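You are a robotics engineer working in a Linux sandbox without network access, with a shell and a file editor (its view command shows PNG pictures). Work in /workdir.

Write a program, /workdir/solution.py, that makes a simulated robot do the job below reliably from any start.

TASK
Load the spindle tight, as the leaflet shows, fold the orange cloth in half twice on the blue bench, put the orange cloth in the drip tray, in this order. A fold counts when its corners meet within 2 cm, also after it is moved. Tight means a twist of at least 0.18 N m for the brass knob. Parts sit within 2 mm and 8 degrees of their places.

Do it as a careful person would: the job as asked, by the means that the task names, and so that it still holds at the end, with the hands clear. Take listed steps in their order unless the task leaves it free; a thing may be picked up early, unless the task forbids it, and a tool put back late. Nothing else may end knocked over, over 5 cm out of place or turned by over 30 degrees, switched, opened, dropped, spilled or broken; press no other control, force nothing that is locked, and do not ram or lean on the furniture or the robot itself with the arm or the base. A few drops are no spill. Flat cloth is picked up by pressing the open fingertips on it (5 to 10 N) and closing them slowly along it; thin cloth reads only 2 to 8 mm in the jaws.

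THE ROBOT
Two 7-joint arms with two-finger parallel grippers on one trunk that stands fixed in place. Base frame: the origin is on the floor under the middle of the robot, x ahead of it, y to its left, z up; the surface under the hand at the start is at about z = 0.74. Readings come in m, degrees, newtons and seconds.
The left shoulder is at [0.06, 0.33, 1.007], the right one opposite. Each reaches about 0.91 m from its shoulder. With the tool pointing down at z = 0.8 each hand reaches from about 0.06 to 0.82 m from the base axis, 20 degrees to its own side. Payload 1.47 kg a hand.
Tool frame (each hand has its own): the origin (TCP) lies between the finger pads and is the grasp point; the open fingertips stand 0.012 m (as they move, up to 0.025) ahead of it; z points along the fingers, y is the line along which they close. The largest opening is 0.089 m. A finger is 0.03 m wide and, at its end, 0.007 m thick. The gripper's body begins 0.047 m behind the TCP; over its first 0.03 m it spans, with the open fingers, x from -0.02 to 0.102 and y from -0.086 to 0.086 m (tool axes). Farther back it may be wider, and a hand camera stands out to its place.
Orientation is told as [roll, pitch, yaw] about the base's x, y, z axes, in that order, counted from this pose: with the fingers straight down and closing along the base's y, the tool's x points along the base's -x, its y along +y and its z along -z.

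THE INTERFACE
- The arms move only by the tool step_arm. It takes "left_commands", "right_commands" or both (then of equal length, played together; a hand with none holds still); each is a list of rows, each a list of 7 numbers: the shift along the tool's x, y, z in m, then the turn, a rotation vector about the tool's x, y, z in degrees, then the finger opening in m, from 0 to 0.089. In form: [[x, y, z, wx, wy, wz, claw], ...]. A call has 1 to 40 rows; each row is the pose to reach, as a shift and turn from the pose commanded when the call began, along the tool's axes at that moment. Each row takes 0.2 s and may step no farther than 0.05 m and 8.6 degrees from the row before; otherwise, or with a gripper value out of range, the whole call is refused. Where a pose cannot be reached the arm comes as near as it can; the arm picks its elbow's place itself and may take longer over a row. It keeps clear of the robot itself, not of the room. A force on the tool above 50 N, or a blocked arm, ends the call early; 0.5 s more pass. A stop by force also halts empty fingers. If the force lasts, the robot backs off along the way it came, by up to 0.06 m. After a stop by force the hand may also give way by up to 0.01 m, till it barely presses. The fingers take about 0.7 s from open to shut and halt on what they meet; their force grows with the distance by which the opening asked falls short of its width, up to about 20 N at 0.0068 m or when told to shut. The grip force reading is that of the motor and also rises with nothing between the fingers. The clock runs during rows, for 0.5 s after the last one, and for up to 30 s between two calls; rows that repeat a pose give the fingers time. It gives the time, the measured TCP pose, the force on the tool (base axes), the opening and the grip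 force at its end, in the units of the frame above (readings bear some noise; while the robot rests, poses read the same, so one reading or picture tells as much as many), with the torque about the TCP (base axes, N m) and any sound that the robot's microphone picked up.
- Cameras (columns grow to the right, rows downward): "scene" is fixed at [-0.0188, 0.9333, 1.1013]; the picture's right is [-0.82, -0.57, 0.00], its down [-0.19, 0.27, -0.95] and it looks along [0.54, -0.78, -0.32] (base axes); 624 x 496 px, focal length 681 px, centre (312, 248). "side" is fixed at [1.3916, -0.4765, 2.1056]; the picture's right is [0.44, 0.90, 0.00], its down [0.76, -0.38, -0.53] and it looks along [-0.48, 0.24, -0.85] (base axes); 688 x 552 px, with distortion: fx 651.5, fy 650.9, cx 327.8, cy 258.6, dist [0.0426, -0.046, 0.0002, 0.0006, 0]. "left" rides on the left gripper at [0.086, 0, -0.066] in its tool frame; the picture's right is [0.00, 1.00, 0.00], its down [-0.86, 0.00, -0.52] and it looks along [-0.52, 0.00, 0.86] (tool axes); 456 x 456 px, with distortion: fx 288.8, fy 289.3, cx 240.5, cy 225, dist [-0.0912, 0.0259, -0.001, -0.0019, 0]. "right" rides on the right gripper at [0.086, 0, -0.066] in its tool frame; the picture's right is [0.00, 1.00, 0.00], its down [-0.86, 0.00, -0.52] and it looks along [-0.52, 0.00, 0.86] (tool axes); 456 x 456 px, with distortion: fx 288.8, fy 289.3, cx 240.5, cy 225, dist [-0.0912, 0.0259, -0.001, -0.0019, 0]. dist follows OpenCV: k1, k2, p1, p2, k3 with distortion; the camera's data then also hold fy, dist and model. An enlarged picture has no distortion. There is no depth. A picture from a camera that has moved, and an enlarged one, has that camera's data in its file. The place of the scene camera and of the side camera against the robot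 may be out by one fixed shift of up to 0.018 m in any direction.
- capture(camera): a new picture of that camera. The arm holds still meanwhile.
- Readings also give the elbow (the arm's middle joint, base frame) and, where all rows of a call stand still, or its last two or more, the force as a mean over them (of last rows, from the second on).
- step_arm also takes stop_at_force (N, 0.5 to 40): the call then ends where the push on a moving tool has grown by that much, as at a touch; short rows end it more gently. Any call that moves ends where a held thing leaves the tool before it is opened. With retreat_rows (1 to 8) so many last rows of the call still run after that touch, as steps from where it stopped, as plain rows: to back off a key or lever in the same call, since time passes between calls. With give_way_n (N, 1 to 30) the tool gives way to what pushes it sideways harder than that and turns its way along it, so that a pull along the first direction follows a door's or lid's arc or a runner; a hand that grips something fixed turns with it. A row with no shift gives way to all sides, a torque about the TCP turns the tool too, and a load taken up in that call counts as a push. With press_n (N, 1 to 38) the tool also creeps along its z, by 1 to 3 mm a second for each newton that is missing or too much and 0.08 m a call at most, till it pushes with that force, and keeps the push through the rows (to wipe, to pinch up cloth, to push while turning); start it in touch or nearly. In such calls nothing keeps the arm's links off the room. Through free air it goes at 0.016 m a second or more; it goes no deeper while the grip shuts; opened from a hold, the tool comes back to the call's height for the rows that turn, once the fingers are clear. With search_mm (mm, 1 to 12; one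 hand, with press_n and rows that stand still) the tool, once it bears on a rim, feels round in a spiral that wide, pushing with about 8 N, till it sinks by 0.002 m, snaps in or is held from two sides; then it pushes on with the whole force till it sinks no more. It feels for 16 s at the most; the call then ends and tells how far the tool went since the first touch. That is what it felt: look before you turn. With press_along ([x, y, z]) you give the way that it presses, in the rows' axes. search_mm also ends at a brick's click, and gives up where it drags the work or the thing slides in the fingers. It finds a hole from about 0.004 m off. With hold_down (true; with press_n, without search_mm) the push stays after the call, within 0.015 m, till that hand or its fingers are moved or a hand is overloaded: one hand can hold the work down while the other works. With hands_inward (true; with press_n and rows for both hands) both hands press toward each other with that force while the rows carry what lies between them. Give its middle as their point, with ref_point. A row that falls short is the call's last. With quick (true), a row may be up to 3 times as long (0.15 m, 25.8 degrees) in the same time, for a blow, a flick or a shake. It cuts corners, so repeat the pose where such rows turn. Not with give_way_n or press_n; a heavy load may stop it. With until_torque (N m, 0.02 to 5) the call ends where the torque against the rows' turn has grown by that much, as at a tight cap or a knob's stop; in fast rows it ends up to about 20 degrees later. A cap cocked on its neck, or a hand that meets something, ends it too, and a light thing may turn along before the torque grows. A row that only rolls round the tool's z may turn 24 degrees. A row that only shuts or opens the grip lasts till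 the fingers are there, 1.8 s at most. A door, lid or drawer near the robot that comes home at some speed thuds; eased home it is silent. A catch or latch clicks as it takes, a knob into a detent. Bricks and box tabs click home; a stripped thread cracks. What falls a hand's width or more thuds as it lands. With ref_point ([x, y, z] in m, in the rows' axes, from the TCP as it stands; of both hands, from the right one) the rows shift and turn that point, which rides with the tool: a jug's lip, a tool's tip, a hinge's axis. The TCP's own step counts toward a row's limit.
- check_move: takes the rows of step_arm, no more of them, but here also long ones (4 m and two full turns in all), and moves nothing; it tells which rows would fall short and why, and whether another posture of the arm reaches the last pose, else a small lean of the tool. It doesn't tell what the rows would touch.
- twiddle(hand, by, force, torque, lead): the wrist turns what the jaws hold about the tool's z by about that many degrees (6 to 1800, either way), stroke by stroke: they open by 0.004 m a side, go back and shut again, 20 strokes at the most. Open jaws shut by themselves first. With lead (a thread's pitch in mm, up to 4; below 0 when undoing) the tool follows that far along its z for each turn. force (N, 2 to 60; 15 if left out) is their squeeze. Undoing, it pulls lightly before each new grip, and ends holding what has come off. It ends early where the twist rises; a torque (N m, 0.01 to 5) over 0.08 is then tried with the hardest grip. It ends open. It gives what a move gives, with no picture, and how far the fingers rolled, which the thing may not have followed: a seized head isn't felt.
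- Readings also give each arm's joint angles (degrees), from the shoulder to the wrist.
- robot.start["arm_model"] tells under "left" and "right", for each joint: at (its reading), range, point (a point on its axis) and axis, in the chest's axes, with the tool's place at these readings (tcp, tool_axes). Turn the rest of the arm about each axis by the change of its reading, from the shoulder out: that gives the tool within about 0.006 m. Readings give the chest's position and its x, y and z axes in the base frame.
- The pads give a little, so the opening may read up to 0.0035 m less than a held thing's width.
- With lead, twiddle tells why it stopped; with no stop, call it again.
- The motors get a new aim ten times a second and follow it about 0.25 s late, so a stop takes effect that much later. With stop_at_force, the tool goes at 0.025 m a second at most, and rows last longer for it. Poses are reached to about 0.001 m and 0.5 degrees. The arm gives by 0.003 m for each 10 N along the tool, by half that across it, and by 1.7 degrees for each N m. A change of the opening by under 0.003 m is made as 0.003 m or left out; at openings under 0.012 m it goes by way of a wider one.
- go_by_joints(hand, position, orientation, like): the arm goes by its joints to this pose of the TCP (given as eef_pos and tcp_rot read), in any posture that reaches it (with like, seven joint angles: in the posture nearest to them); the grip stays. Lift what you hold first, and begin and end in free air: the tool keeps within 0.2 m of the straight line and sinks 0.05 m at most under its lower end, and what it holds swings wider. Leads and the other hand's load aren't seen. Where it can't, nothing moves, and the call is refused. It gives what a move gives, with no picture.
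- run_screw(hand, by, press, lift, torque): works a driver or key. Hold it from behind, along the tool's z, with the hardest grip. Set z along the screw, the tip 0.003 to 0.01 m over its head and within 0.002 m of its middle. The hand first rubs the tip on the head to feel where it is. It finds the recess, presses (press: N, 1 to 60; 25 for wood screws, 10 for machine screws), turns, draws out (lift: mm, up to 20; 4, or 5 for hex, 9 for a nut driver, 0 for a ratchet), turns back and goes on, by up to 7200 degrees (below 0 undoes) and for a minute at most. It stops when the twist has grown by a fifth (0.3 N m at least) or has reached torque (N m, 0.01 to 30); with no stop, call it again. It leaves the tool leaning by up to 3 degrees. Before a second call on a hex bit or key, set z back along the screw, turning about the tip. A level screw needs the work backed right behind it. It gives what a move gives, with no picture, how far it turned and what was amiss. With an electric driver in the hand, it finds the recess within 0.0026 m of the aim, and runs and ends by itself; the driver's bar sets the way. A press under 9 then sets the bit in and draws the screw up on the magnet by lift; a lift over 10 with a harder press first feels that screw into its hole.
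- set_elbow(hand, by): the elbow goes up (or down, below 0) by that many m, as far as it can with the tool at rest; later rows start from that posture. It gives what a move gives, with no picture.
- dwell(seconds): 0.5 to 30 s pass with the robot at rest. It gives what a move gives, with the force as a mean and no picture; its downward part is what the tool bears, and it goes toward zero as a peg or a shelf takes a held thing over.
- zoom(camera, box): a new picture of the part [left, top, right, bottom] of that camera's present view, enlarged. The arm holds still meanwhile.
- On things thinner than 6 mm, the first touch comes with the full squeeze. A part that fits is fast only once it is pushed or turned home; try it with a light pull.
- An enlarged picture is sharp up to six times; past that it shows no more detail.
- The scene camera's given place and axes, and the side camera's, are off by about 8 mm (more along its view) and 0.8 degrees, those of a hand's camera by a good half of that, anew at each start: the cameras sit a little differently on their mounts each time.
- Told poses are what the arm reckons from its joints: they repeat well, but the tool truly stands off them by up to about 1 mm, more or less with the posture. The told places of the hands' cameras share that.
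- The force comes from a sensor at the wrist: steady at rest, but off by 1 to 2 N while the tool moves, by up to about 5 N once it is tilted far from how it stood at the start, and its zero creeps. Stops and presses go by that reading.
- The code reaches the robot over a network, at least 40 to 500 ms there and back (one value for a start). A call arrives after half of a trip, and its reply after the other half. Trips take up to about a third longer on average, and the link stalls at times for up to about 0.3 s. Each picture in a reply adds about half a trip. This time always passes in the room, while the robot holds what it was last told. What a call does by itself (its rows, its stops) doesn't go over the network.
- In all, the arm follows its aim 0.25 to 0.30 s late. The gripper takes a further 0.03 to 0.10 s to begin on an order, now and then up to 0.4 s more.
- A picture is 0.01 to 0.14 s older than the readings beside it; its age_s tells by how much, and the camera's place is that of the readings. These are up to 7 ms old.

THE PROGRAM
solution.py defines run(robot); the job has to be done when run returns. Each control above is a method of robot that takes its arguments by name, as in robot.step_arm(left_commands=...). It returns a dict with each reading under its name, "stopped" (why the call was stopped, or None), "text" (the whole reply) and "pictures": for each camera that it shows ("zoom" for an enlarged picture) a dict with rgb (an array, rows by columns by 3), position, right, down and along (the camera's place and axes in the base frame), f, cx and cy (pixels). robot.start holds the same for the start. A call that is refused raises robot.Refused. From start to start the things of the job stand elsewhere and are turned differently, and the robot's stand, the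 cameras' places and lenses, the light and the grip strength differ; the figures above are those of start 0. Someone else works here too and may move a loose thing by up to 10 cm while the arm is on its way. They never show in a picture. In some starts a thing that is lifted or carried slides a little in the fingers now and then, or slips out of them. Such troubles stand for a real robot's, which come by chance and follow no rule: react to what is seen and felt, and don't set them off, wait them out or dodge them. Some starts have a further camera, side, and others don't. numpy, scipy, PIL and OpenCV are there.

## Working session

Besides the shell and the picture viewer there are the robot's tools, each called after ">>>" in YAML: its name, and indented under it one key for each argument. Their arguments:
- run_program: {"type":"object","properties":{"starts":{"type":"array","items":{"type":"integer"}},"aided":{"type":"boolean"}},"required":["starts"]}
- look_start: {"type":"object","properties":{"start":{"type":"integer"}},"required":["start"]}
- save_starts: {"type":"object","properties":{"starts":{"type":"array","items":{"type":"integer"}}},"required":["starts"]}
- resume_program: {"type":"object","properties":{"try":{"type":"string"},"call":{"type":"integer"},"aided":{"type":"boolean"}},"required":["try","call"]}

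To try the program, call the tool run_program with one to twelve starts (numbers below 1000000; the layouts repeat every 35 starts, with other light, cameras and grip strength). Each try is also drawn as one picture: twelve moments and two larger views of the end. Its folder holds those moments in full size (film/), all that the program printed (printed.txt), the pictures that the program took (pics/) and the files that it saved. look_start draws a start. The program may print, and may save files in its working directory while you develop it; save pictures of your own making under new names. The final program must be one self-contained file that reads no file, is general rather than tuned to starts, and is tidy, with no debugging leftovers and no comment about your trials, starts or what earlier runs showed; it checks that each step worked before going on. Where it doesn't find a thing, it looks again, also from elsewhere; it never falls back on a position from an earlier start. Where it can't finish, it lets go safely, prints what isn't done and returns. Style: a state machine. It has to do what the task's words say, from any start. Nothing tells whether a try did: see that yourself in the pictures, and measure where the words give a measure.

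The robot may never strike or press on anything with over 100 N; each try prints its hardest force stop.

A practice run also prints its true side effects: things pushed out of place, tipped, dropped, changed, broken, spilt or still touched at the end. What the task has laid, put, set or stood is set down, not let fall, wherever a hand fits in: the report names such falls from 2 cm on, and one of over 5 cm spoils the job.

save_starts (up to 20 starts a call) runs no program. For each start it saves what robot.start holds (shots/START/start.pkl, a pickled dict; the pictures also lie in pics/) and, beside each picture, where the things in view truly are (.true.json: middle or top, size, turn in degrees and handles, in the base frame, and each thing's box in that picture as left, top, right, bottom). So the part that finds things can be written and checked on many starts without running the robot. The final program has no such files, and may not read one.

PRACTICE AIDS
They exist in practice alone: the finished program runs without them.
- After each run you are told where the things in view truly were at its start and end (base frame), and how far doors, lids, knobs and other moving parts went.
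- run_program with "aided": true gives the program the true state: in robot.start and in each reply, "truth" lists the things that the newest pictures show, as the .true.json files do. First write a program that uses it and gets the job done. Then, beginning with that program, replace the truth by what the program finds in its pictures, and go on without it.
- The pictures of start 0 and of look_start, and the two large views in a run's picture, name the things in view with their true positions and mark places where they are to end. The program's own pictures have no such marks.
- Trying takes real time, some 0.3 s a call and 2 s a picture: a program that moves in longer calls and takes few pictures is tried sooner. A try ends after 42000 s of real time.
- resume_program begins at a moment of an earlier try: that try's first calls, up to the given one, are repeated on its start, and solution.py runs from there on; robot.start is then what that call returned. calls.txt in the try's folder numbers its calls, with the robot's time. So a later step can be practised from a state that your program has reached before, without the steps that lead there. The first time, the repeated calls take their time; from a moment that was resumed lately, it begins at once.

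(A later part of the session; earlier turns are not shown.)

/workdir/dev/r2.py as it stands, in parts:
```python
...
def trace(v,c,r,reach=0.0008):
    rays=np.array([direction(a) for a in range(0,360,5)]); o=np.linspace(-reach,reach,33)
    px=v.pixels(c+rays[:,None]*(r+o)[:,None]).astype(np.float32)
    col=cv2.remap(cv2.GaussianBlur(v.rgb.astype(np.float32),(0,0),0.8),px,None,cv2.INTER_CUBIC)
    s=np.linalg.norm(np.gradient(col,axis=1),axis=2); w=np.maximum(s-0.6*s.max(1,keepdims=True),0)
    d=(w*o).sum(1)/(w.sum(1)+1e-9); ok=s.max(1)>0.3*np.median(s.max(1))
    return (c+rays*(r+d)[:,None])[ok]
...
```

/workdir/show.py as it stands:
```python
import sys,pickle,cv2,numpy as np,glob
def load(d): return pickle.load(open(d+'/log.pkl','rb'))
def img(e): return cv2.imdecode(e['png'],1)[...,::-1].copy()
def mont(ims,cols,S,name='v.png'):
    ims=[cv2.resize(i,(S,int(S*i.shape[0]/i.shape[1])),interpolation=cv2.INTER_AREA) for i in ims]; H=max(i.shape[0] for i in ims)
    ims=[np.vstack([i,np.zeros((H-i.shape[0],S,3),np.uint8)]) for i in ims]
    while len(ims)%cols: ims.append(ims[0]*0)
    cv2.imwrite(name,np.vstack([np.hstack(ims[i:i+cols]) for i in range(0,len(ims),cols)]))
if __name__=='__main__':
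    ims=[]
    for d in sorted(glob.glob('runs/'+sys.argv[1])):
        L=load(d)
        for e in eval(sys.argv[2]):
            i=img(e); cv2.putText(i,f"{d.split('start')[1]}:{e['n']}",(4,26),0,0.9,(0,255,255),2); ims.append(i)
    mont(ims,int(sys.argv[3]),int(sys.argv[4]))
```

>>> run_program:
  starts: [0,1,2,3,4,5]
  aided: true

```text
start 0: the program ran to its end; ended at 389 s after 263 calls; force stops 0; side effects: none; picture: runs/034_start0/film.png
truly, at the start (base frame, m): dipping spindle middle [0.558, 0.13, 0.795], turned -176.0 degrees; white spacer middle [0.641, 0.12, 0.747], turned -160.0 degrees; large stator middle [0.415, 0.253, 0.75], turned 59.0 degrees; white spacer middle [0.626, 0.206, 0.747], turned 55.0 degrees; medium stator middle [0.47, 0.134, 0.748], turned 82.0 degrees; white spacer middle [0.566, 0.404, 0.747], turned -103.0 degrees; small stator middle [0.426, 0.331, 0.747], turned -12.0 degrees; brass knob middle [0.355, 0.401, 0.751], turned -77.0 degrees; orange cloth middle [0.455, -0.135, 0.741], its own corners [[0.314, 0.017, 0.741], [0.299, -0.271, 0.741], [0.596, -0.287, 0.741], [0.608, -0.003, 0.741]], 100% lying open; blue bench top [0.6, -0.1, 0.74], turned -90.0 degrees; drip tray top [0.495, -0.453, 0.744], turned -82.0 degrees; leaflet middle [0.816, 0.261, 0.873], turned -89.0 degrees; drip tray middle [0.495, -0.453, 0.75], turned -82.0 degrees
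truly, at the end (base frame, m): dipping spindle middle [0.553, 0.131, 0.795], turned -178.0 degrees; white spacer middle [0.554, 0.131, 0.755], turned -163.0 degrees; large stator middle [0.553, 0.132, 0.772], turned 57.0 degrees; white spacer middle [0.553, 0.131, 0.789], turned 54.0 degrees; medium stator middle [0.553, 0.131, 0.804], turned 86.0 degrees; white spacer middle [0.553, 0.131, 0.82], turned -105.0 degrees; small stator middle [0.553, 0.131, 0.834], turned 16.0 degrees; brass knob middle [0.553, 0.131, 0.855], turned -159.0 degrees; orange cloth middle [0.455, -0.135, 0.741], its own corners [[0.314, 0.017, 0.741], [0.299, -0.271, 0.741], [0.596, -0.287, 0.741], [0.608, -0.003, 0.741]], 100% lying open; blue bench top [0.6, -0.1, 0.74], turned -90.0 degrees; drip tray top [0.495, -0.453, 0.744], turned -82.0 degrees; leaflet middle [0.816, 0.261, 0.873], turned -89.0 degrees; drip tray middle [0.495, -0.453, 0.75], turned -82.0 degrees

start 1: the program ran to its end; ended at 816 s after 383 calls; force stops 0; side effects: none; picture: runs/034_start1/film.png
truly, at the start (base frame, m): dipping spindle middle [0.522, 0.353, 0.795], turned 2.0 degrees; white spacer middle [0.336, 0.17, 0.747], turned -94.0 degrees; large stator middle [0.546, 0.117, 0.75], turned 91.0 degrees; white spacer middle [0.568, 0.232, 0.747], turned -135.0 degrees; medium stator middle [0.338, 0.302, 0.748], turned 107.0 degrees; white spacer middle [0.568, 0.186, 0.747], turned 140.0 degrees; small stator middle [0.482, 0.198, 0.747], turned -11.0 degrees; brass knob middle [0.38, 0.07, 0.751], turned -130.0 degrees; orange cloth middle [0.428, -0.146, 0.741], its own corners [[0.296, 0.014, 0.741], [0.265, -0.273, 0.741], [0.561, -0.305, 0.741], [0.588, -0.023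, 0.741]], 100% lying open; blue bench top [0.55, -0.1, 0.74], turned -90.0 degrees; drip tray top [0.444, -0.431, 0.744], turned -88.0 degrees; drip tray middle [0.444, -0.431, 0.75], turned -88.0 degrees
truly, at the end (base frame, m): dipping spindle middle [0.523, 0.356, 0.795], turned 3.0 degrees; white spacer middle [0.524, 0.356, 0.82], turned -94.0 degrees; large stator middle [0.524, 0.356, 0.772], turned 89.0 degrees; white spacer middle [0.523, 0.356, 0.755], turned -134.0 degrees; medium stator middle [0.524, 0.356, 0.804], turned 106.0 degrees; white spacer middle [0.524, 0.356, 0.789], turned 138.0 degrees; small stator middle [0.524, 0.356, 0.834], turned -12.0 degrees; brass knob middle [0.523, 0.356, 0.853], turned 168.0 degrees; orange cloth middle [0.449, -0.107, 0.746], its own corners [[0.467, -0.011, 0.741], [0.464, -0.05, 0.741], [0.551, -0.072, 0.741], [0.525, -0.05, 0.741]], 29% lying open; blue bench top [0.55, -0.1, 0.74], turned -90.0 degrees; drip tray top [0.444, -0.431, 0.744], turned -88.0 degrees; drip tray middle [0.444, -0.431, 0.75], turned -88.0 degrees

start 2: the program ran to its end; ended at 611 s after 269 calls; force stops 0; side effects: none; picture: runs/034_start2/film.png
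truly, at the start (base frame, m): dipping spindle middle [0.548, 0.15, 0.795], turned 102.0 degrees; white spacer middle [0.549, 0.277, 0.747], turned -178.0 degrees; large stator middle [0.662, 0.201, 0.75], turned -27.0 degrees; white spacer middle [0.702, 0.383, 0.747], turned 164.0 degrees; medium stator middle [0.458, 0.221, 0.748], turned -178.0 degrees; white spacer middle [0.545, 0.374, 0.747], turned 70.0 degrees; small stator middle [0.347, 0.154, 0.747], turned 149.0 degrees; brass knob middle [0.451, 0.156, 0.751], turned 81.0 degrees; orange cloth middle [0.573, -0.084, 0.741], its own corners [[0.421, 0.057, 0.741], [0.428, -0.232, 0.741], [0.725, -0.225, 0.741], [0.716, 0.059, 0.741]], 100% lying open; blue bench top [0.65, -0.05, 0.74], turned -90.0 degrees; drip tray top [0.621, -0.349, 0.744], turned -91.0 degrees; leaflet middle [0.862, 0.226, 0.873], turned -92.0 degrees; drip tray middle [0.621, -0.349, 0.75], turned -91.0 degrees
truly, at the end (base frame, m): dipping spindle middle [0.55, 0.151, 0.795], turned 102.0 degrees; white spacer middle [0.551, 0.151, 0.755], turned -179.0 degrees; large stator middle [0.55, 0.151, 0.772], turned -35.0 degrees; white spacer middle [0.55, 0.151, 0.82], turned 157.0 degrees; medium stator middle [0.55, 0.15, 0.804], turned 176.0 degrees; white spacer middle [0.55, 0.151, 0.789], turned 64.0 degrees; small stator middle [0.55, 0.15, 0.834], turned 143.0 degrees; brass knob middle [0.55, 0.151, 0.853], turned 126.0 degrees; orange cloth middle [0.62, -0.347, 0.748], its own corners [[0.691, -0.277, 0.748], [0.687, -0.276, 0.746], [0.69, -0.285, 0.745], [0.688, -0.281, 0.75]], 26% lying open; blue bench top [0.65, -0.05, 0.74], turned -90.0 degrees; drip tray top [0.621, -0.349, 0.744], turned -91.0 degrees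; drip tray middle [0.621, -0.349, 0.75], turned -91.0 degrees

start 3: the program ran to its end; ended at 422 s after 301 calls; force stops 0; side effects: none; picture: runs/034_start3/film.png
truly, at the start (base frame, m): dipping spindle middle [0.623, 0.326, 0.795], turned 17.0 degrees; white spacer middle [0.523, 0.258, 0.747], turned 48.0 degrees; large stator middle [0.515, 0.104, 0.75], turned -142.0 degrees; white spacer middle [0.349, 0.195, 0.747], turned 46.0 degrees; medium stator middle [0.409, 0.251, 0.748], turned 1.0 degrees; white spacer middle [0.414, 0.085, 0.747], turned 76.0 degrees; small stator middle [0.57, 0.214, 0.747], turned 6.0 degrees; brass knob middle [0.467, 0.399, 0.751], turned 154.0 degrees; orange cloth middle [0.488, -0.132, 0.741], its own corners [[0.328, 0.0, 0.741], [0.351, -0.287, 0.741], [0.648, -0.264, 0.741], [0.622, 0.018, 0.741]], 100% lying open; blue bench top [0.6, -0.1, 0.74], turned -90.0 degrees; drip tray top [0.526, -0.445, 0.744], turned -99.0 degrees; leaflet middle [0.791, 0.192, 0.873], turned -90.0 degrees; drip tray middle [0.526, -0.445, 0.75], turned -99.0 degrees
truly, at the end (base frame, m): dipping spindle middle [0.628, 0.328, 0.795], turned 16.0 degrees; white spacer middle [0.628, 0.328, 0.755], turned 18.0 degrees; large stator middle [0.628, 0.328, 0.772], turned 151.0 degrees; white spacer middle [0.628, 0.328, 0.789], turned 59.0 degrees; medium stator middle [0.628, 0.327, 0.804], turned 18.0 degrees; white spacer middle [0.628, 0.327, 0.82], turned 84.0 degrees; small stator middle [0.629, 0.327, 0.834], turned 7.0 degrees; brass knob middle [0.628, 0.328, 0.855], turned 96.0 degrees; orange cloth middle [0.488, -0.132, 0.741], its own corners [[0.328, 0.0, 0.741], [0.351, -0.287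, 0.741], [0.648, -0.264, 0.741], [0.622, 0.018, 0.741]], 100% lying open; blue bench top [0.6, -0.1, 0.74], turned -90.0 degrees; drip tray top [0.526, -0.445, 0.744], turned -99.0 degrees; leaflet middle [0.791, 0.192, 0.873], turned -90.0 degrees; drip tray middle [0.526, -0.445, 0.75], turned -99.0 degrees

start 4: the program ran to its end; ended at 434 s after 241 calls; force stops 0; side effects: none; picture: runs/034_start4/film.png
truly, at the start (base frame, m): dipping spindle middle [0.346, 0.17, 0.795], turned 110.0 degrees; white spacer middle [0.237, 0.098, 0.747], turned -141.0 degrees; large stator middle [0.476, 0.113, 0.75], turned -16.0 degrees; white spacer middle [0.404, 0.028, 0.747], turned -97.0 degrees; medium stator middle [0.463, 0.275, 0.748], turned -55.0 degrees; white spacer middle [0.546, 0.055, 0.747], turned -29.0 degrees; small stator middle [0.283, 0.263, 0.747], turned -148.0 degrees; brass knob middle [0.47, 0.214, 0.751], turned 57.0 degrees; orange cloth middle [0.379, -0.179, 0.741], its own corners [[0.224, -0.042, 0.741], [0.237, -0.33, 0.741], [0.535, -0.317, 0.741], [0.518, -0.033, 0.741]], 100% lying open; blue bench top [0.55, -0.15, 0.74], turned -90.0 degrees; drip tray top [0.429, -0.536, 0.744], turned -71.0 degrees; leaflet middle [0.738, 0.141, 0.873], turned -87.0 degrees; drip tray middle [0.429, -0.536, 0.75], turned -71.0 degrees
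truly, at the end (base frame, m): dipping spindle middle [0.347, 0.165, 0.795], turned 112.0 degrees; white spacer middle [0.347, 0.165, 0.789], turned -137.0 degrees; large stator middle [0.347, 0.166, 0.772], turned -12.0 degrees; white spacer middle [0.348, 0.165, 0.755], turned -94.0 degrees; medium stator middle [0.347, 0.165, 0.804], turned -52.0 degrees; white spacer middle [0.347, 0.165, 0.82], turned -22.0 degrees; small stator middle [0.348, 0.166, 0.834], turned -146.0 degrees; brass knob middle [0.347, 0.165, 0.855], turned -81.0 degrees; orange cloth middle [0.379, -0.179, 0.741], its own corners [[0.224, -0.042, 0.741], [0.237, -0.33, 0.741], [0.535, -0.317, 0.741], [0.518, -0.033, 0.741]], 100% lying open; blue bench top [0.55, -0.15, 0.74], turned -90.0 degrees; drip tray top [0.429, -0.536, 0.744], turned -71.0 degrees; drip tray middle [0.429, -0.536, 0.75], turned -71.0 degrees; leaflet middle [0.738, 0.141, 0.873], turned -87.0 degrees

start 5: the program ran to its end; ended at 659 s after 364 calls; force stops 0; side effects: none; picture: runs/034_start5/film.png
truly, at the start (base frame, m): dipping spindle middle [0.577, 0.259, 0.795], turned 7.0 degrees; white spacer middle [0.473, 0.278, 0.747], turned 150.0 degrees; large stator middle [0.429, 0.468, 0.75], turned 31.0 degrees; white spacer middle [0.363, 0.306, 0.747], turned -1.0 degrees; medium stator middle [0.432, 0.383, 0.748], turned 133.0 degrees; white spacer middle [0.358, 0.399, 0.747], turned -119.0 degrees; small stator middle [0.407, 0.241, 0.747], turned -174.0 degrees; brass knob middle [0.492, 0.223, 0.751], turned 26.0 degrees; orange cloth middle [0.503, 0.008, 0.741], its own corners [[0.334, 0.128, 0.741], [0.379, -0.157, 0.741], [0.673, -0.111, 0.741], [0.625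, 0.168, 0.741]], 100% lying open; blue bench top [0.6, 0.05, 0.74], turned -90.0 degrees; drip tray top [0.492, -0.326, 0.744], turned -83.0 degrees; drip tray middle [0.492, -0.326, 0.75], turned -83.0 degrees; leaflet middle [0.758, 0.318, 0.873], turned -94.0 degrees
truly, at the end (base frame, m): dipping spindle middle [0.582, 0.265, 0.795], turned 10.0 degrees; white spacer middle [0.583, 0.265, 0.755], turned 155.0 degrees; large stator middle [0.583, 0.265, 0.772], turned 34.0 degrees; white spacer middle [0.582, 0.265, 0.789], turned 1.0 degrees; medium stator middle [0.583, 0.265, 0.804], turned 136.0 degrees; white spacer middle [0.582, 0.265, 0.82], turned -118.0 degrees; small stator middle [0.583, 0.265, 0.834], turned -176.0 degrees; brass knob middle [0.582, 0.265, 0.853], turned 172.0 degrees; orange cloth middle [0.458, 0.12, 0.762], its own corners [[0.51, 0.063, 0.748], [0.505, 0.059, 0.749], [0.533, 0.055, 0.741], [0.514, 0.08, 0.753]], 18% lying open; blue bench top [0.6, 0.05, 0.74], turned -90.0 degrees; drip tray top [0.492, -0.326, 0.744], turned -83.0 degrees; drip tray middle [0.492, -0.326, 0.75], turned -83.0 degrees; leaflet middle [0.758, 0.318, 0.873], turned -94.0 degrees
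```

```bash
cd /workdir; ./lg 034 'twiddle|search|seen 1 views . missing \[\] maxerr [0-9]$|it sank' | cut -c1-170 | awk '!s[$0]++'
```

```text
## 0
[12]calibr calibration misfit 0.6713
 calibration misfit 1.1064
 fix [2.9, -2.2, -5.2] [-0.51  0.19 -0.01]
[103]fetch   ! 113 stopped in row 4 (left hand): the held thing left the tool; the commanded pose is now the measured one
 PRINT lift_off: stopped in row 4 (left hand): the held thing left the tool; the commanded pose is now the measured one
[177]thread   ! 178 stopped in row 6 (left hand): the held thing left the tool; the commanded pose is now the measured one
   sound 178 heard: thud
 PRINT thread: stopped in row 6 (left hand): the held thing left the tool; the commanded pose is now the measured one
[244]screw_ PRINT screw_down: the left arm fell short
[257]survey PRINT survey: the left arm fell short
[258]recove REFUSED step_arm row 1 steps farther than a row can; nothing moved
 PRINT recover: step_arm was refused
[258]give_u REFUSED step_arm row 1 steps farther than a row can; nothing moved
 PRINT letting go: step_arm was refused
 PRINT Not done: the spindle is not loaded tight; the cloth is not folded twice; the cloth is not in the drip tray.
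 seats [-0.3, -0.1, -0.2, 0.3, -0.2, -0.4] spot errs [0.7, 1.6] time 388.8 pics 68
## 1
[2]survey seen 2 views 7 missing [] maxerr 5
[16]calibr calibration misfit 0.4764
 calibration misfit 0.7625
 fix [2.6, -1.0, -3.7] [-0.16 -0.25 -0.14]
[37]survey seen 2 views 7 missing [] maxerr 2
[107]thread   spot err 111 spindle [0.4, 2.0]
[215]screw_ knob top -0.0002
[234]inspec cloth [ 0.43  -0.146] yaw -7 size [299.9, 294.1] own [[-152, 143], [-148, -146], [150, -142], [142, 141]] near 289 far 415
 cloth [ 0.429 -0.146] yaw -7 size [299.8, 294.2] own [[-152, 143], [-148, -146], [150, -142], [142, 141]] near 289 far 415
[238]fold_o pinch [0.0023, 0.0023]
[252]inspec cloth [ 0.456 -0.149] yaw -8 size [151.0, 299.8] own [[68, 151], [70, -147], [71, -148], [69, 144]] near 7 far 298
[254]fold_a pinch [0.004, 0.0023]
 PRINT fold_again: the fingers did not catch the cloth
[271]inspec cloth [ 0.457 -0.153] yaw -8 size [149.3, 288.1] own [[70, 144], [69, -144], [74, -137], [73, 133]] near 11 far 288
[273]fold_a pinch [0.0036, 0.0112]
[287]inspec cloth [ 0.461 -0.126] yaw -12 size [168.5, 168.0] own [[-7, 99], [1, 66], [87, 41], [59, 72]] near 43 far 111
[289]stow tray [ 0.446 -0.427] 1.5 err [2.2, 3.6] 0
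 pinch [0.0023]
 PRINT stow: the fingers did not catch the cloth
[306]inspec cloth [ 0.459 -0.107] yaw -5 size [167.5, 166.6] own [[0, 96], [0, 57], [88, 43], [61, 62]] near 39 far 104
[308]stow tray [ 0.446 -0.427] 1.5 err [2.2, 3.6] 0
 PRINT stow: the cloth is not where it was
[322]inspec cloth [ 0.459 -0.107] yaw -5 size [166.9, 167.6] own [[0, 96], [0, 57], [89, 42], [61, 62]] near 39 far 104
[324]stow tray [ 0.446 -0.427] 1.5 err [2.2, 3.6] 0
[338]inspec cloth [ 0.459 -0.107] yaw -4 size [168.1, 167.7] own [[0, 96], [0, 57], [89, 42], [61, 62]] near 39 far 104
[340]stow tray [ 0.446 -0.427] 1.5 err [2.2, 3.6] 0
[354]inspec cloth [ 0.459 -0.107] yaw -4 size [167.1, 167.8] own [[0, 96], [0, 57], [89, 41], [61, 61]] near 39 far 104
[356]stow tray [ 0.446 -0.427] 1.5 err [2.2, 3.6] 0
[370]inspec cloth [ 0.459 -0.108] yaw -5 size [167.6, 166.5] own [[0, 97], [0, 58], [89, 43], [61, 63]] near 39 far 104
[372]stow tray [ 0.446 -0.427] 1.5 err [2.2, 3.6] 0
[378]give_u PRINT Not done: the cloth is not in the drip tray.
 seats [-0.4, 0.1, 0.1, -0.3, -0.6, -0.2] spot errs [0.8, 2.0] time 815.8 pics 109
## 2
[12]calibr calibration misfit 0.7088
 calibration misfit 0.6982
 fix [3.8, -5.6, 3.4] [ 0.09 -0.2   0.06]
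[88]thread   spot err 97 spindle [1.7, -1.3]
[195]screw_ knob top -0.0004
[216]inspec cloth [ 0.573 -0.086] yaw 2 size [297.5, 294.9] own [[-147, 147], [-150, -142], [148, -144], [148, 140]] near 289 far 415
 cloth [ 0.573 -0.085] yaw 0 size [300.0, 294.0] own [[-152, 142], [-145, -147], [152, -140], [143, 144]] near 289 far 415
[220]fold_o pinch [0.0029, 0.0035]
[234]inspec cloth [ 0.491 -0.085] yaw 0 size [150.6, 298.6] own [[70, 151], [70, -148], [72, -147], [70, 145]] near 6 far 299
[236]fold_a pinch [0.0051, 0.0045]
[250]inspec cloth [ 0.496 -0.063] yaw -1 size [149.3, 153.9] own [[75, 73], [70, 70], [74, 59], [73, 68]] near 10 far 14
[252]stow tray [ 0.617 -0.345] 0.0 err [-4.0, 4.0] 1
 tray [ 0.62  -0.345] -1.5 err [-1.0, 3.9] 0
 pinch [0.0058]
[267]inspec cloth [ 0.615 -0.344] yaw 0 size [144.0, 144.0] own [[76, 67], [72, 68], [75, 59], [73, 63]] near 7 far 10
 in tray 0.0791
 PRINT The spindle is loaded tight and the folded cloth lies in the drip tray.
 seats [-0.0, -0.1, -0.2, -0.2, -0.3, 0.1] spot errs [1.0, 2.1] time 610.3 pics 67
## 3
[2]survey seen 2 views 7 missing [] maxerr 4
[14]calibr calibration misfit 0.6976
 calibration misfit 0.7371
 fix [2.2, 1.0, 5.6] [ 0.04 -0.34 -0.05]
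[35]survey seen 2 views 7 missing [] maxerr 2
[65]fetch   ! 75 stopped in row 7 (left hand): the held thing left the tool; the commanded pose is now the measured one
   sound 75 heard: thud
 PRINT lift_off: stopped in row 7 (left hand): the held thing left the tool; the commanded pose is now the measured one
[80]survey seen 2 views 6 missing [] maxerr 2
[102]thread   held err [0.2, 1.0, -4.0] 0
[132]fetch   ! 142 stopped in row 5 (left hand): the held thing left the tool; the commanded pose is now the measured one
 PRINT lift_off: stopped in row 5 (left hand): the held thing left the tool; the commanded pose is now the measured one
[147]survey seen 2 views 4 missing [] maxerr 2 [('medium stator', array([0.42 , 0.235]), array([-0.42,  0.91,  0.  ]), 90)]
[157]fetch   spot err 162 medium stator [1.4, -1.6]
[167]put_do   ! 169 stopped (left hand): the held thing left the tool; the commanded pose is now the measured one
   sound 169 heard: thud
 PRINT put_down: the left arm fell short
[178]survey seen 2 views 4 missing [] maxerr 2
[279]screw_ PRINT screw_down: the left arm fell short
[283]recove   ! 284 stopped in row 1 (right hand): the held thing left the tool; the commanded pose is now the measured one
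[294]survey PRINT survey: the left arm fell short
[296]recove REFUSED step_arm row 1 steps farther than a row can; nothing moved
[296]give_u REFUSED step_arm row 1 steps farther than a row can; nothing moved
 seats [-0.7, 4.7, -0.7, -0.3, -0.4, -0.3] spot errs [0.6, 2.1] time 421.6 pics 89
## 4
[2]survey seen 2 views 7 missing [] maxerr 7
[15]calibr calibration misfit 1.6211
 calibration misfit 1.6297
 fix [0.5, 0.3, -13.0] [ 0.2  -0.07 -0.08]
[36]survey seen 2 views 7 missing [] maxerr 2
[48]fetch   spot err 53 spacer [1.7, 57.0]
 PRINT fetch: the spacer is not where it was
[58]survey seen 2 views 7 missing [] maxerr 2
[222]screw_ PRINT screw_down: the left arm fell short
[235]survey PRINT survey: the left arm fell short
[236]recove REFUSED step_arm row 1 steps farther than a row can; nothing moved
[236]give_u REFUSED step_arm row 1 steps farther than a row can; nothing moved
 seats [-0.2, -0.1, -0.2, 0.1, -0.3, -0.1] spot errs [0.5, 57.1] time 431.5 pics 69
## 5
[2]survey seen 2 views 7 missing [] maxerr 9
[16]calibr calibration misfit 0.5245
 calibration misfit 0.6258
 fix [1.1, 2.9, -4.2] [-0.21  0.06 -0.13]
[111]fetch   spot err 116 medium stator [-20.0, -55.4]
 PRINT fetch: the medium stator is not where it was
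[121]survey seen 2 views 4 missing [] maxerr 2
[232]screw_ knob top -0.0003
[253]inspec cloth [0.505 0.007] yaw 8 size [299.4, 293.0] own [[-152, 144], [-148, -145], [150, -141], [142, 142]] near 289 far 415
 cloth [0.504 0.008] yaw 8 size [299.2, 293.5] own [[-152, 143], [-147, -146], [150, -141], [142, 142]] near 289 far 415
[257]fold_o pinch [0.0023, 0.0023]
[271]inspec cloth [ 0.46  -0.001] yaw 6 size [149.7, 299.6] own [[69, 151], [70, -146], [69, -147], [69, 144]] near 7 far 298
[273]fold_a pinch [0.0042, 0.0023]
[290]inspec cloth [ 0.461 -0.003] yaw 5 size [148.2, 284.9] own [[70, 142], [73, -138], [72, -139], [70, 135]] near 7 far 281
[292]fold_a pinch [0.0042, 0.0034]
 PRINT fold_again: the left arm fell short
[311]inspec cloth [0.464 0.123] yaw -42 size [168.6, 114.8] own [[74, -14], [73, -21], [97, -5], [66, 1]] near 25 far 34
 cloth [0.461 0.123] yaw -39 size [168.3, 118.1] own [[76, -15], [74, -21], [99, -7], [68, 1]] near 25 far 34
 cloth [0.459 0.123] yaw -39 size [169.4, 118.5] own [[77, -14], [76, -20], [100, -5], [69, 2]] near 25 far 34
 PRINT inspect_cloth: the cloth does not lie squarely
[325]inspec cloth [0.464 0.122] yaw -39 size [165.4, 117.6] own [[73, -16], [72, -22], [96, -8], [65, 0]] near 25 far 34
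 cloth [0.461 0.123] yaw -39 size [167.9, 117.9] own [[76, -15], [75, -22], [99, -7], [68, 0]] near 25 far 34
 cloth [0.459 0.123] yaw -38 size [170.3, 117.0] own [[77, -16], [76, -22], [101, -8], [70, 0]] near 25 far 34
[339]inspec cloth [0.463 0.122] yaw -38 size [165.8, 116.7] own [[74, -18], [72, -24], [97, -10], [66, -2]] near 25 far 34
 cloth [0.461 0.123] yaw -39 size [167.9, 117.5] own [[76, -16], [74, -22], [99, -8], [68, 0]] near 25 far 34
 cloth [0.454 0.129] yaw -20 size [169.6, 112.7] own [[75, -42], [72, -48], [100, -42], [73, -25]] near 25 far 34
[353]inspec cloth [0.463 0.122] yaw -38 size [165.4, 117.4] own [[73, -18], [72, -24], [96, -10], [66, -2]] near 25 far 34
 cloth [0.461 0.123] yaw -39 size [168.6, 117.4] own [[76, -15], [74, -22], [99, -7], [68, 0]] near 25 far 34
 cloth [0.459 0.123] yaw -39 size [170.5, 118.0] own [[78, -15], [76, -21], [101, -7], [70, 1]] near 25 far 34
[359]give_u PRINT Not done: the cloth is not folded twice; the cloth is not in the drip tray.
 seats [0.1, 0.3, -0.1, -0.3, -0.1, -0.9] spot errs [0.9, 58.9] time 659.0 pics 104
```

```bash
cd /workdir && cat > tr <<'E'
#!/bin/bash
# tr RUN FROM TO
awk -v a=$2 -v b=$3 '$1>=a && $1<=b' /workdir/runs/$1/trace.txt | sed 's/step_arm//; s/stopped in row/S/; s/([a-z]* hand)//; s/stop_at_force/sf/; s/, /,/g' | cut -c1-150
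E
chmod +x tr; ./tr 034_start0 242 263 | grep ' l ' ; grep twiddle runs/034_start0/dbg.txt; echo; ./tr 034_start3 277 286; echo;  ./tr 034_start5 292 306
```

```text
242 308.1  l 3  [0.5609,0.1324,0.8833] [-0.4,-0.2,18.6] [5.1,-0.5,-5.8] 0.0264 20.0 [-35,37,67,106,-38,63,-115] 
243 309.0  l 1  [0.5611,0.1324,0.8833] [-0.4,-0.1,18.6] [4.4,0.7,-0.9] 0.0264 19.6 [-35,37,67,106,-38,63,-115] 
244 310.0  l 1  [0.5597,0.1319,0.8826] [-0.4,-0.1,18.6] [0.2,0.3,0.7] 0.0403 0.0 [-35,37,67,107,-38,62,-114] 
245 314.6  l 20  [0.559,0.1313,0.8805] [0.0,0.2,164.0] [0.3,0.2,0.2] 0.0403 0.0 [-14,22,39,108,-17,55,18] 
246 318.0  l 13  [0.5594,0.1314,0.8791] [0.2,-0.3,-101.4] [0.3,0.5,0.3] 0.0403 0.1 [-1,20,25,109,-10,53,107] 
247 371.0 twiddle l 0  [0.5597,0.1326,0.8768] [0.2,0.6,-22.1] [0.3,0.3,0.4] 0.0389 0.1 [-20,26,47,107,-22,57,-165] 
248 373.1  l 11  [0.5597,0.1326,0.8791] [0.2,-0.3,-61.1] [0.3,0.4,0.4] 0.0389 0.1 [-35,96,112,103,-92,112,-175] 
249 374.4  l 1  [0.5592,0.1321,0.8791] [0.2,0.3,-61.1] [0.6,0.4,0.3] 0.0547 0.0 [-35,95,111,102,-90,112,-175] 
250 375.6  l 3  [0.5593,0.1314,0.9239] [0.1,0.2,-61.2] [0.3,0.4,0.0] 0.0547 0.0 [-32,93,117,99,-89,117,-175] 
258 388.8  l 19  [0.5595,0.1316,0.9237] [-0.4,0.2,-61.2] [0.6,0.6,0.6] 0.0888 0.0 [-32,93,117,98,-89,117,-175] 
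  twiddle 1000 0.1 1000.0  -165

277 336.4  l 3  [0.6287,0.3296,0.8825] [0.3,0.5,40.0] [-1.1,-0.6,-8.4] 0.0264 27.0 [-24,26,28,99,-14,58,-131] 
278 337.2  l 1  [0.6287,0.3295,0.8825] [0.3,0.5,40.0] [-5.1,-0.4,-2.2] 0.0264 26.6 [-24,26,28,99,-14,58,-131] 
279 339.4  l 1  [0.6285,0.3294,0.883] [0.2,0.4,40.0] [0.4,0.4,0.0] 0.04 0.1 [-24,26,28,99,-14,58,-131] 
280 344.0  l 20  [0.6291,0.3303,0.8798] [0.3,0.0,-170.2] [0.3,0.4,0.3] 0.04 0.1 [-3,24,3,100,-1,56,11] 
281 347.0  l 12  [0.6288,0.3294,0.8793] [-0.2,-0.2,-80.1] [0.1,0.5,0.3] 0.04 0.0 [9,24,-11,100,6,56,96] 
282 399.7 twiddle l 0  [0.6279,0.3302,0.877] [0.5,0.1,-0.7] [0.2,0.1,0.2] 0.0388 0.1 [-30,28,35,100,-19,58,-168] 
283 402.1  l 11  [0.6283,0.3297,0.8786] [0.0,-0.1,-36.6] [0.3,0.2,0.1] 0.0388 0.1 [-53,91,108,95,-90,108,-176] 
284 402.8  l 1  [0.6281,0.3285,0.8788] [0.0,-0.1,-36.6] [0.1,0.1,0.2] 0.0548 0.1 [-53,91,108,95,-90,108,-175] S 1 : the held 
285 403.6  l 1  [0.6281,0.3286,0.8787] [0.0,-0.1,-36.6] [0.1,0.1,0.1] 0.0548 0.0 [-53,91,108,95,-90,108,-175] 
286 404.8  l 3  [0.6277,0.3282,0.9086] [0.0,-0.1,-36.6] [0.4,0.1,0.1] 0.0548 0.1 [-52,89,111,92,-88,111,-176] 

293 571.7  l 21  [0.3959,-0.007,0.9209] [0.1,-18.1,4.6] [-0.1,-0.3,-1.2] 0.0399 0.1 [44,-2,6,131,-22,43,-110] 
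294 575.8  r 14  [0.5309,0.0019,0.9221] [0.4,-18.0,-175.2] [0.2,0.6,0.2] 0.0395 0.2 [20,39,18,70,-2,89,31] 
295 578.0  l 4  [0.3963,-0.0074,0.7935] [0.0,-18.1,4.9] [-0.3,0.2,-1.4] 0.0399 0.0 [47,14,1,135,-37,24,-95] 
295 578.0  r 4  [0.5304,0.003,0.7928] [0.4,-18.1,-175.2] [0.1,0.6,0.3] 0.0395 0.0 [21,46,16,79,-3,72,30] 
298 579.2  l 1  [0.3959,-0.0076,0.7757] [0.1,-17.9,4.7] [-0.3,0.1,-1.3] 0.0399 0.1 [47,17,0,134,-40,22,-92] 
298 579.2  r 1  [0.5302,0.0028,0.7758] [0.4,-18.1,-175.2] [0.1,0.5,0.2] 0.0395 0.0 [21,48,16,80,-4,70,30] 
299 581.2  l 7 {'press_n': 5} [0.3996,-0.0085,0.7687] [-0.2,-18.1,4.9] [-0.4,-0.2,3.8] 0.0399 0.3 [47,18,-1,134,-41,21,-91] 
299 581.2  r 7 {'press_n': 5} [0.5279,0.0026,0.7687] [0.3,-17.9,-175.2] [-0.3,0.3,5.3] 0.0395 0.1 [21,48,16,81,-4,69,30] 
300 586.8  l 14 {'press_n': 5} [0.4008,-0.0081,0.7694] [-0.2,-18.0,5.0] [0.7,0.7,5.5] 0.0042 21.6 [47,18,-1,134,-40,21,-92] 
300 586.8  r 14 {'press_n': 5} [0.5279,0.003,0.7691] [0.1,-17.9,-175.1] [-0.4,0.3,5.3] 0.0034 26.1 [21,48,16,81,-4,69,30] 
301 589.0  l 8  [0.3962,-0.0075,0.9236] [-0.1,-17.9,4.9] [2.6,0.2,-1.1] 0.0042 21.3 [44,-2,6,131,-21,43,-111] 
301 589.0  r 8  [0.5298,0.0029,0.9243] [0.2,-18.1,-175.1] [-2.6,0.4,-0.6] 0.003 26.0 [21,38,17,70,-1,89,31] 
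302 591.0  l 11  [0.3859,0.1124,0.9233] [-0.2,-18.0,4.8] [2.7,0.1,-0.7] 0.0042 21.9 [39,-20,-1,149,-20,39,-123] 
302 591.0  r 11  [0.5197,0.1126,0.9236] [0.2,-18.0,-175.1] [-2.8,0.8,-0.7] 0.003 26.1 [37,66,16,21,-4,108,40] 
303 591.8  l 1  [0.3855,0.1125,0.9229] [0.4,-17.7,4.6] [-0.4,-0.1,-1.1] 0.0201 0.2 [39,-20,-1,149,-20,40,-123] 
304 592.7  l 1  [0.3853,0.1125,0.925] [0.3,-17.7,4.6] [-0.2,0.1,-1.3] 0.0201 0.1 [39,-20,-1,149,-20,40,-123] 
305 593.5  r 1  [0.5206,0.1118,0.923] [0.2,-18.0,-175.2] [0.0,0.4,0.3] 0.0194 0.1 [36,63,17,26,-4,106,40] 
306 594.3  r 1  [0.5203,0.1117,0.9252] [0.1,-17.9,-175.1] [0.2,0.5,0.3] 0.0194 0.1 [36,64,17,24,-4,106,40] 
```

```bash
cd /workdir && sed -n '/def fold_again/,/def stow/p' src/old_d_job.py; cat src/c_aided.py | sed -n '/cloth/,$p' | head -30; python3 show.py '034_start[125]' '[e for e in L if e["state"] in ("inspect_cloth","fold_again") and e["n"]>{1:250,2:232,5:270}[int(d[-1])]][:3]' 3 400
```

```text
    def fold_again(self):
        arms = self.arms
        near_left, near_right, far_right, far_left = corners = self.see_cloth(self.cloth)
        left = unit(near_left + far_left - near_right - far_right)
        ahead = np.cross(left, UP)
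        yaw, edge = heading(ahead), (far_left + far_right) / 2
        points = {LEFT: edge - ahead * 0.143, RIGHT: edge}
        poses = {LEFT: Pose.tips(points[LEFT], yaw, 18.0, 0.04), RIGHT: Pose.tips(points[RIGHT], yaw + 180, 18.0, 0.04)}
        self.travel({LEFT: poses[LEFT]})
        self.travel({RIGHT: poses[RIGHT]})
        self.pinch(poses, 5)
        grips = {hand: (points[hand] + left * 0.04, poses[hand].yaw, 18.0) for hand in poses}
        self.drape(grips, -left, [(0.04, 0.16)], step=0.02)
        self.drape(grips, -left, [(-0.02, 0.16), (-0.10, 0.16)], step=0.02, hold=3)
        self.drape(grips, -left, [(-0.08, 0.135), (-0.026, 0.12), (0.034, 0.06), (0.075, 0.015)], step=0.012)
        self.drape(grips, -left, [(0.075, 0.015)], width=0.022, hold=1)
        self.drape(grips, -left, [(0.105, 0.025), (0.115, 0.15)], width=0.022, step=0.015)
        self.travel({RIGHT: self.park(RIGHT)})
        self.cloth = corners.mean(0) + left * 0.04
        return self.stow

    def stow(self):
def find_cloth(view):
    tag(view, 'cloth')
    t = [t for t in view.picture['truth'] if t['name'] == 'orange cloth'][0]
    C = np.array(t['own_corners']); C[:, 2] = BENCH; spread = np.linalg.norm(C[:, None] - C, axis=2)
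    note('cloth', t['lies_open'], np.round(np.sort(spread, 1)[:, 1:].max(0) * 1000))
    order = lambda C: C[np.argsort(np.mod(np.arctan2(*(C - C.mean(0))[:, 1::-1].T) - np.pi / 2, 2 * np.pi))]
    if spread.max() > 0.35: return order(C)
    if spread.max() > 0.2:
        a, b = C[C[:, 1] > C[:, 1].mean()].mean(0), C[C[:, 1] < C[:, 1].mean()].mean(0); n = np.cross(unit(a - b), UP); STATE['n'] = n
        return np.array([a - n * 0.146, b - n * 0.146, b, a])
    a = C.mean(0); n = STATE['n']; l = np.cross(UP, n)
    return np.array([a - n * 0.146, a - n * 0.146 - l * 0.143, a - l * 0.143, a])
def find_tray(view):
    tag(view, 'tray')
    t = [t for t in view.picture['truth'] if t['name'] == 'drip tray'][0]
    return at(t.get('top', t.get('centre')), BENCH), t['yaw']
```

View /workdir/v.png

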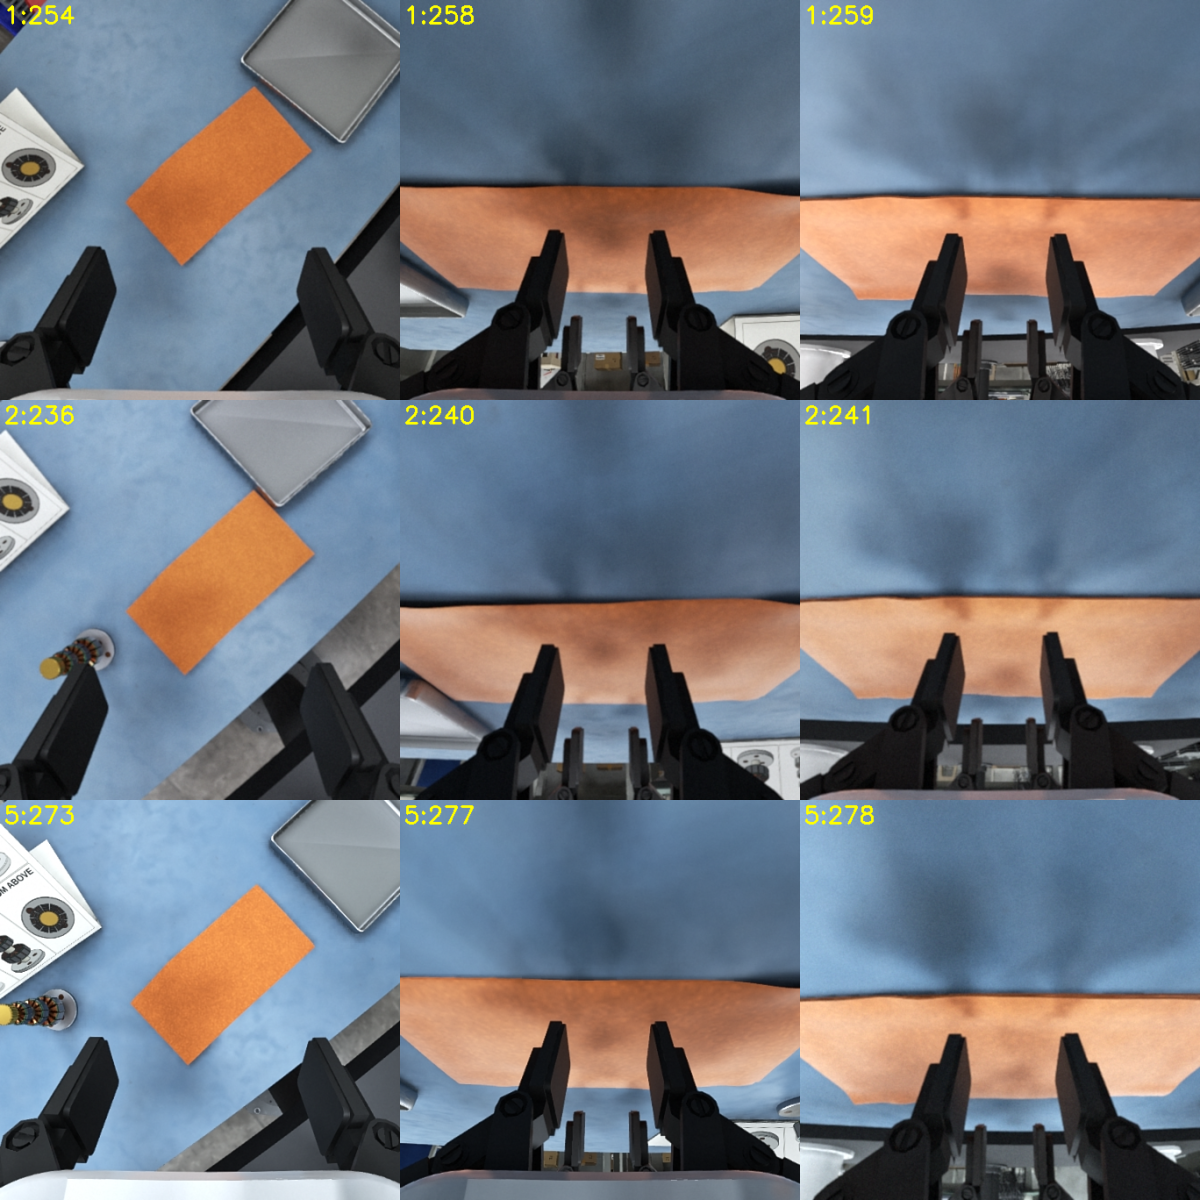

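```bash
cd /workdir && python3 show.py '034_start[15]' '[e for e in L if e["state"] in ("inspect_cloth","fold_again") and e["n"]>{1:265,5:285}[int(d[-1])]][:4]' 4 330; ls runs/034_start1/ runs/034_start1/film | head -30 | tr '\n' ' '; ls dev
```

```text
runs/034_start1/: calls.txt dbg.txt film film.png log.pkl pics printed.txt solution.py trace.txt  runs/034_start1/film: 00_0s.png 01_23s.png 02_61s.png 03_87s.png 04_110s.png 05_157s.png 06_201s.png 07_281s.png 08_434s.png 09_551s.png 10_769s.png 11_816s.png cl.py
data.py
e1.py
e10.py
e11.py
e12.py
e13.py
e14.py
e15.py
e16.py
e17.py
e18.py
e19.py
e2.py
e20.py
e21.py
e22.py
e23.py
e24.py
e3.py
e4.py
e5.py
e6.py
e7.py
e8.py
e9.py
kin.py
lay.py
mock.py
r1.py
r2.py
r3.py
r4.py
r5.py
t1.py
t2.py
t3.py
t4.py
t5.py
truth.py
x_base.py
```

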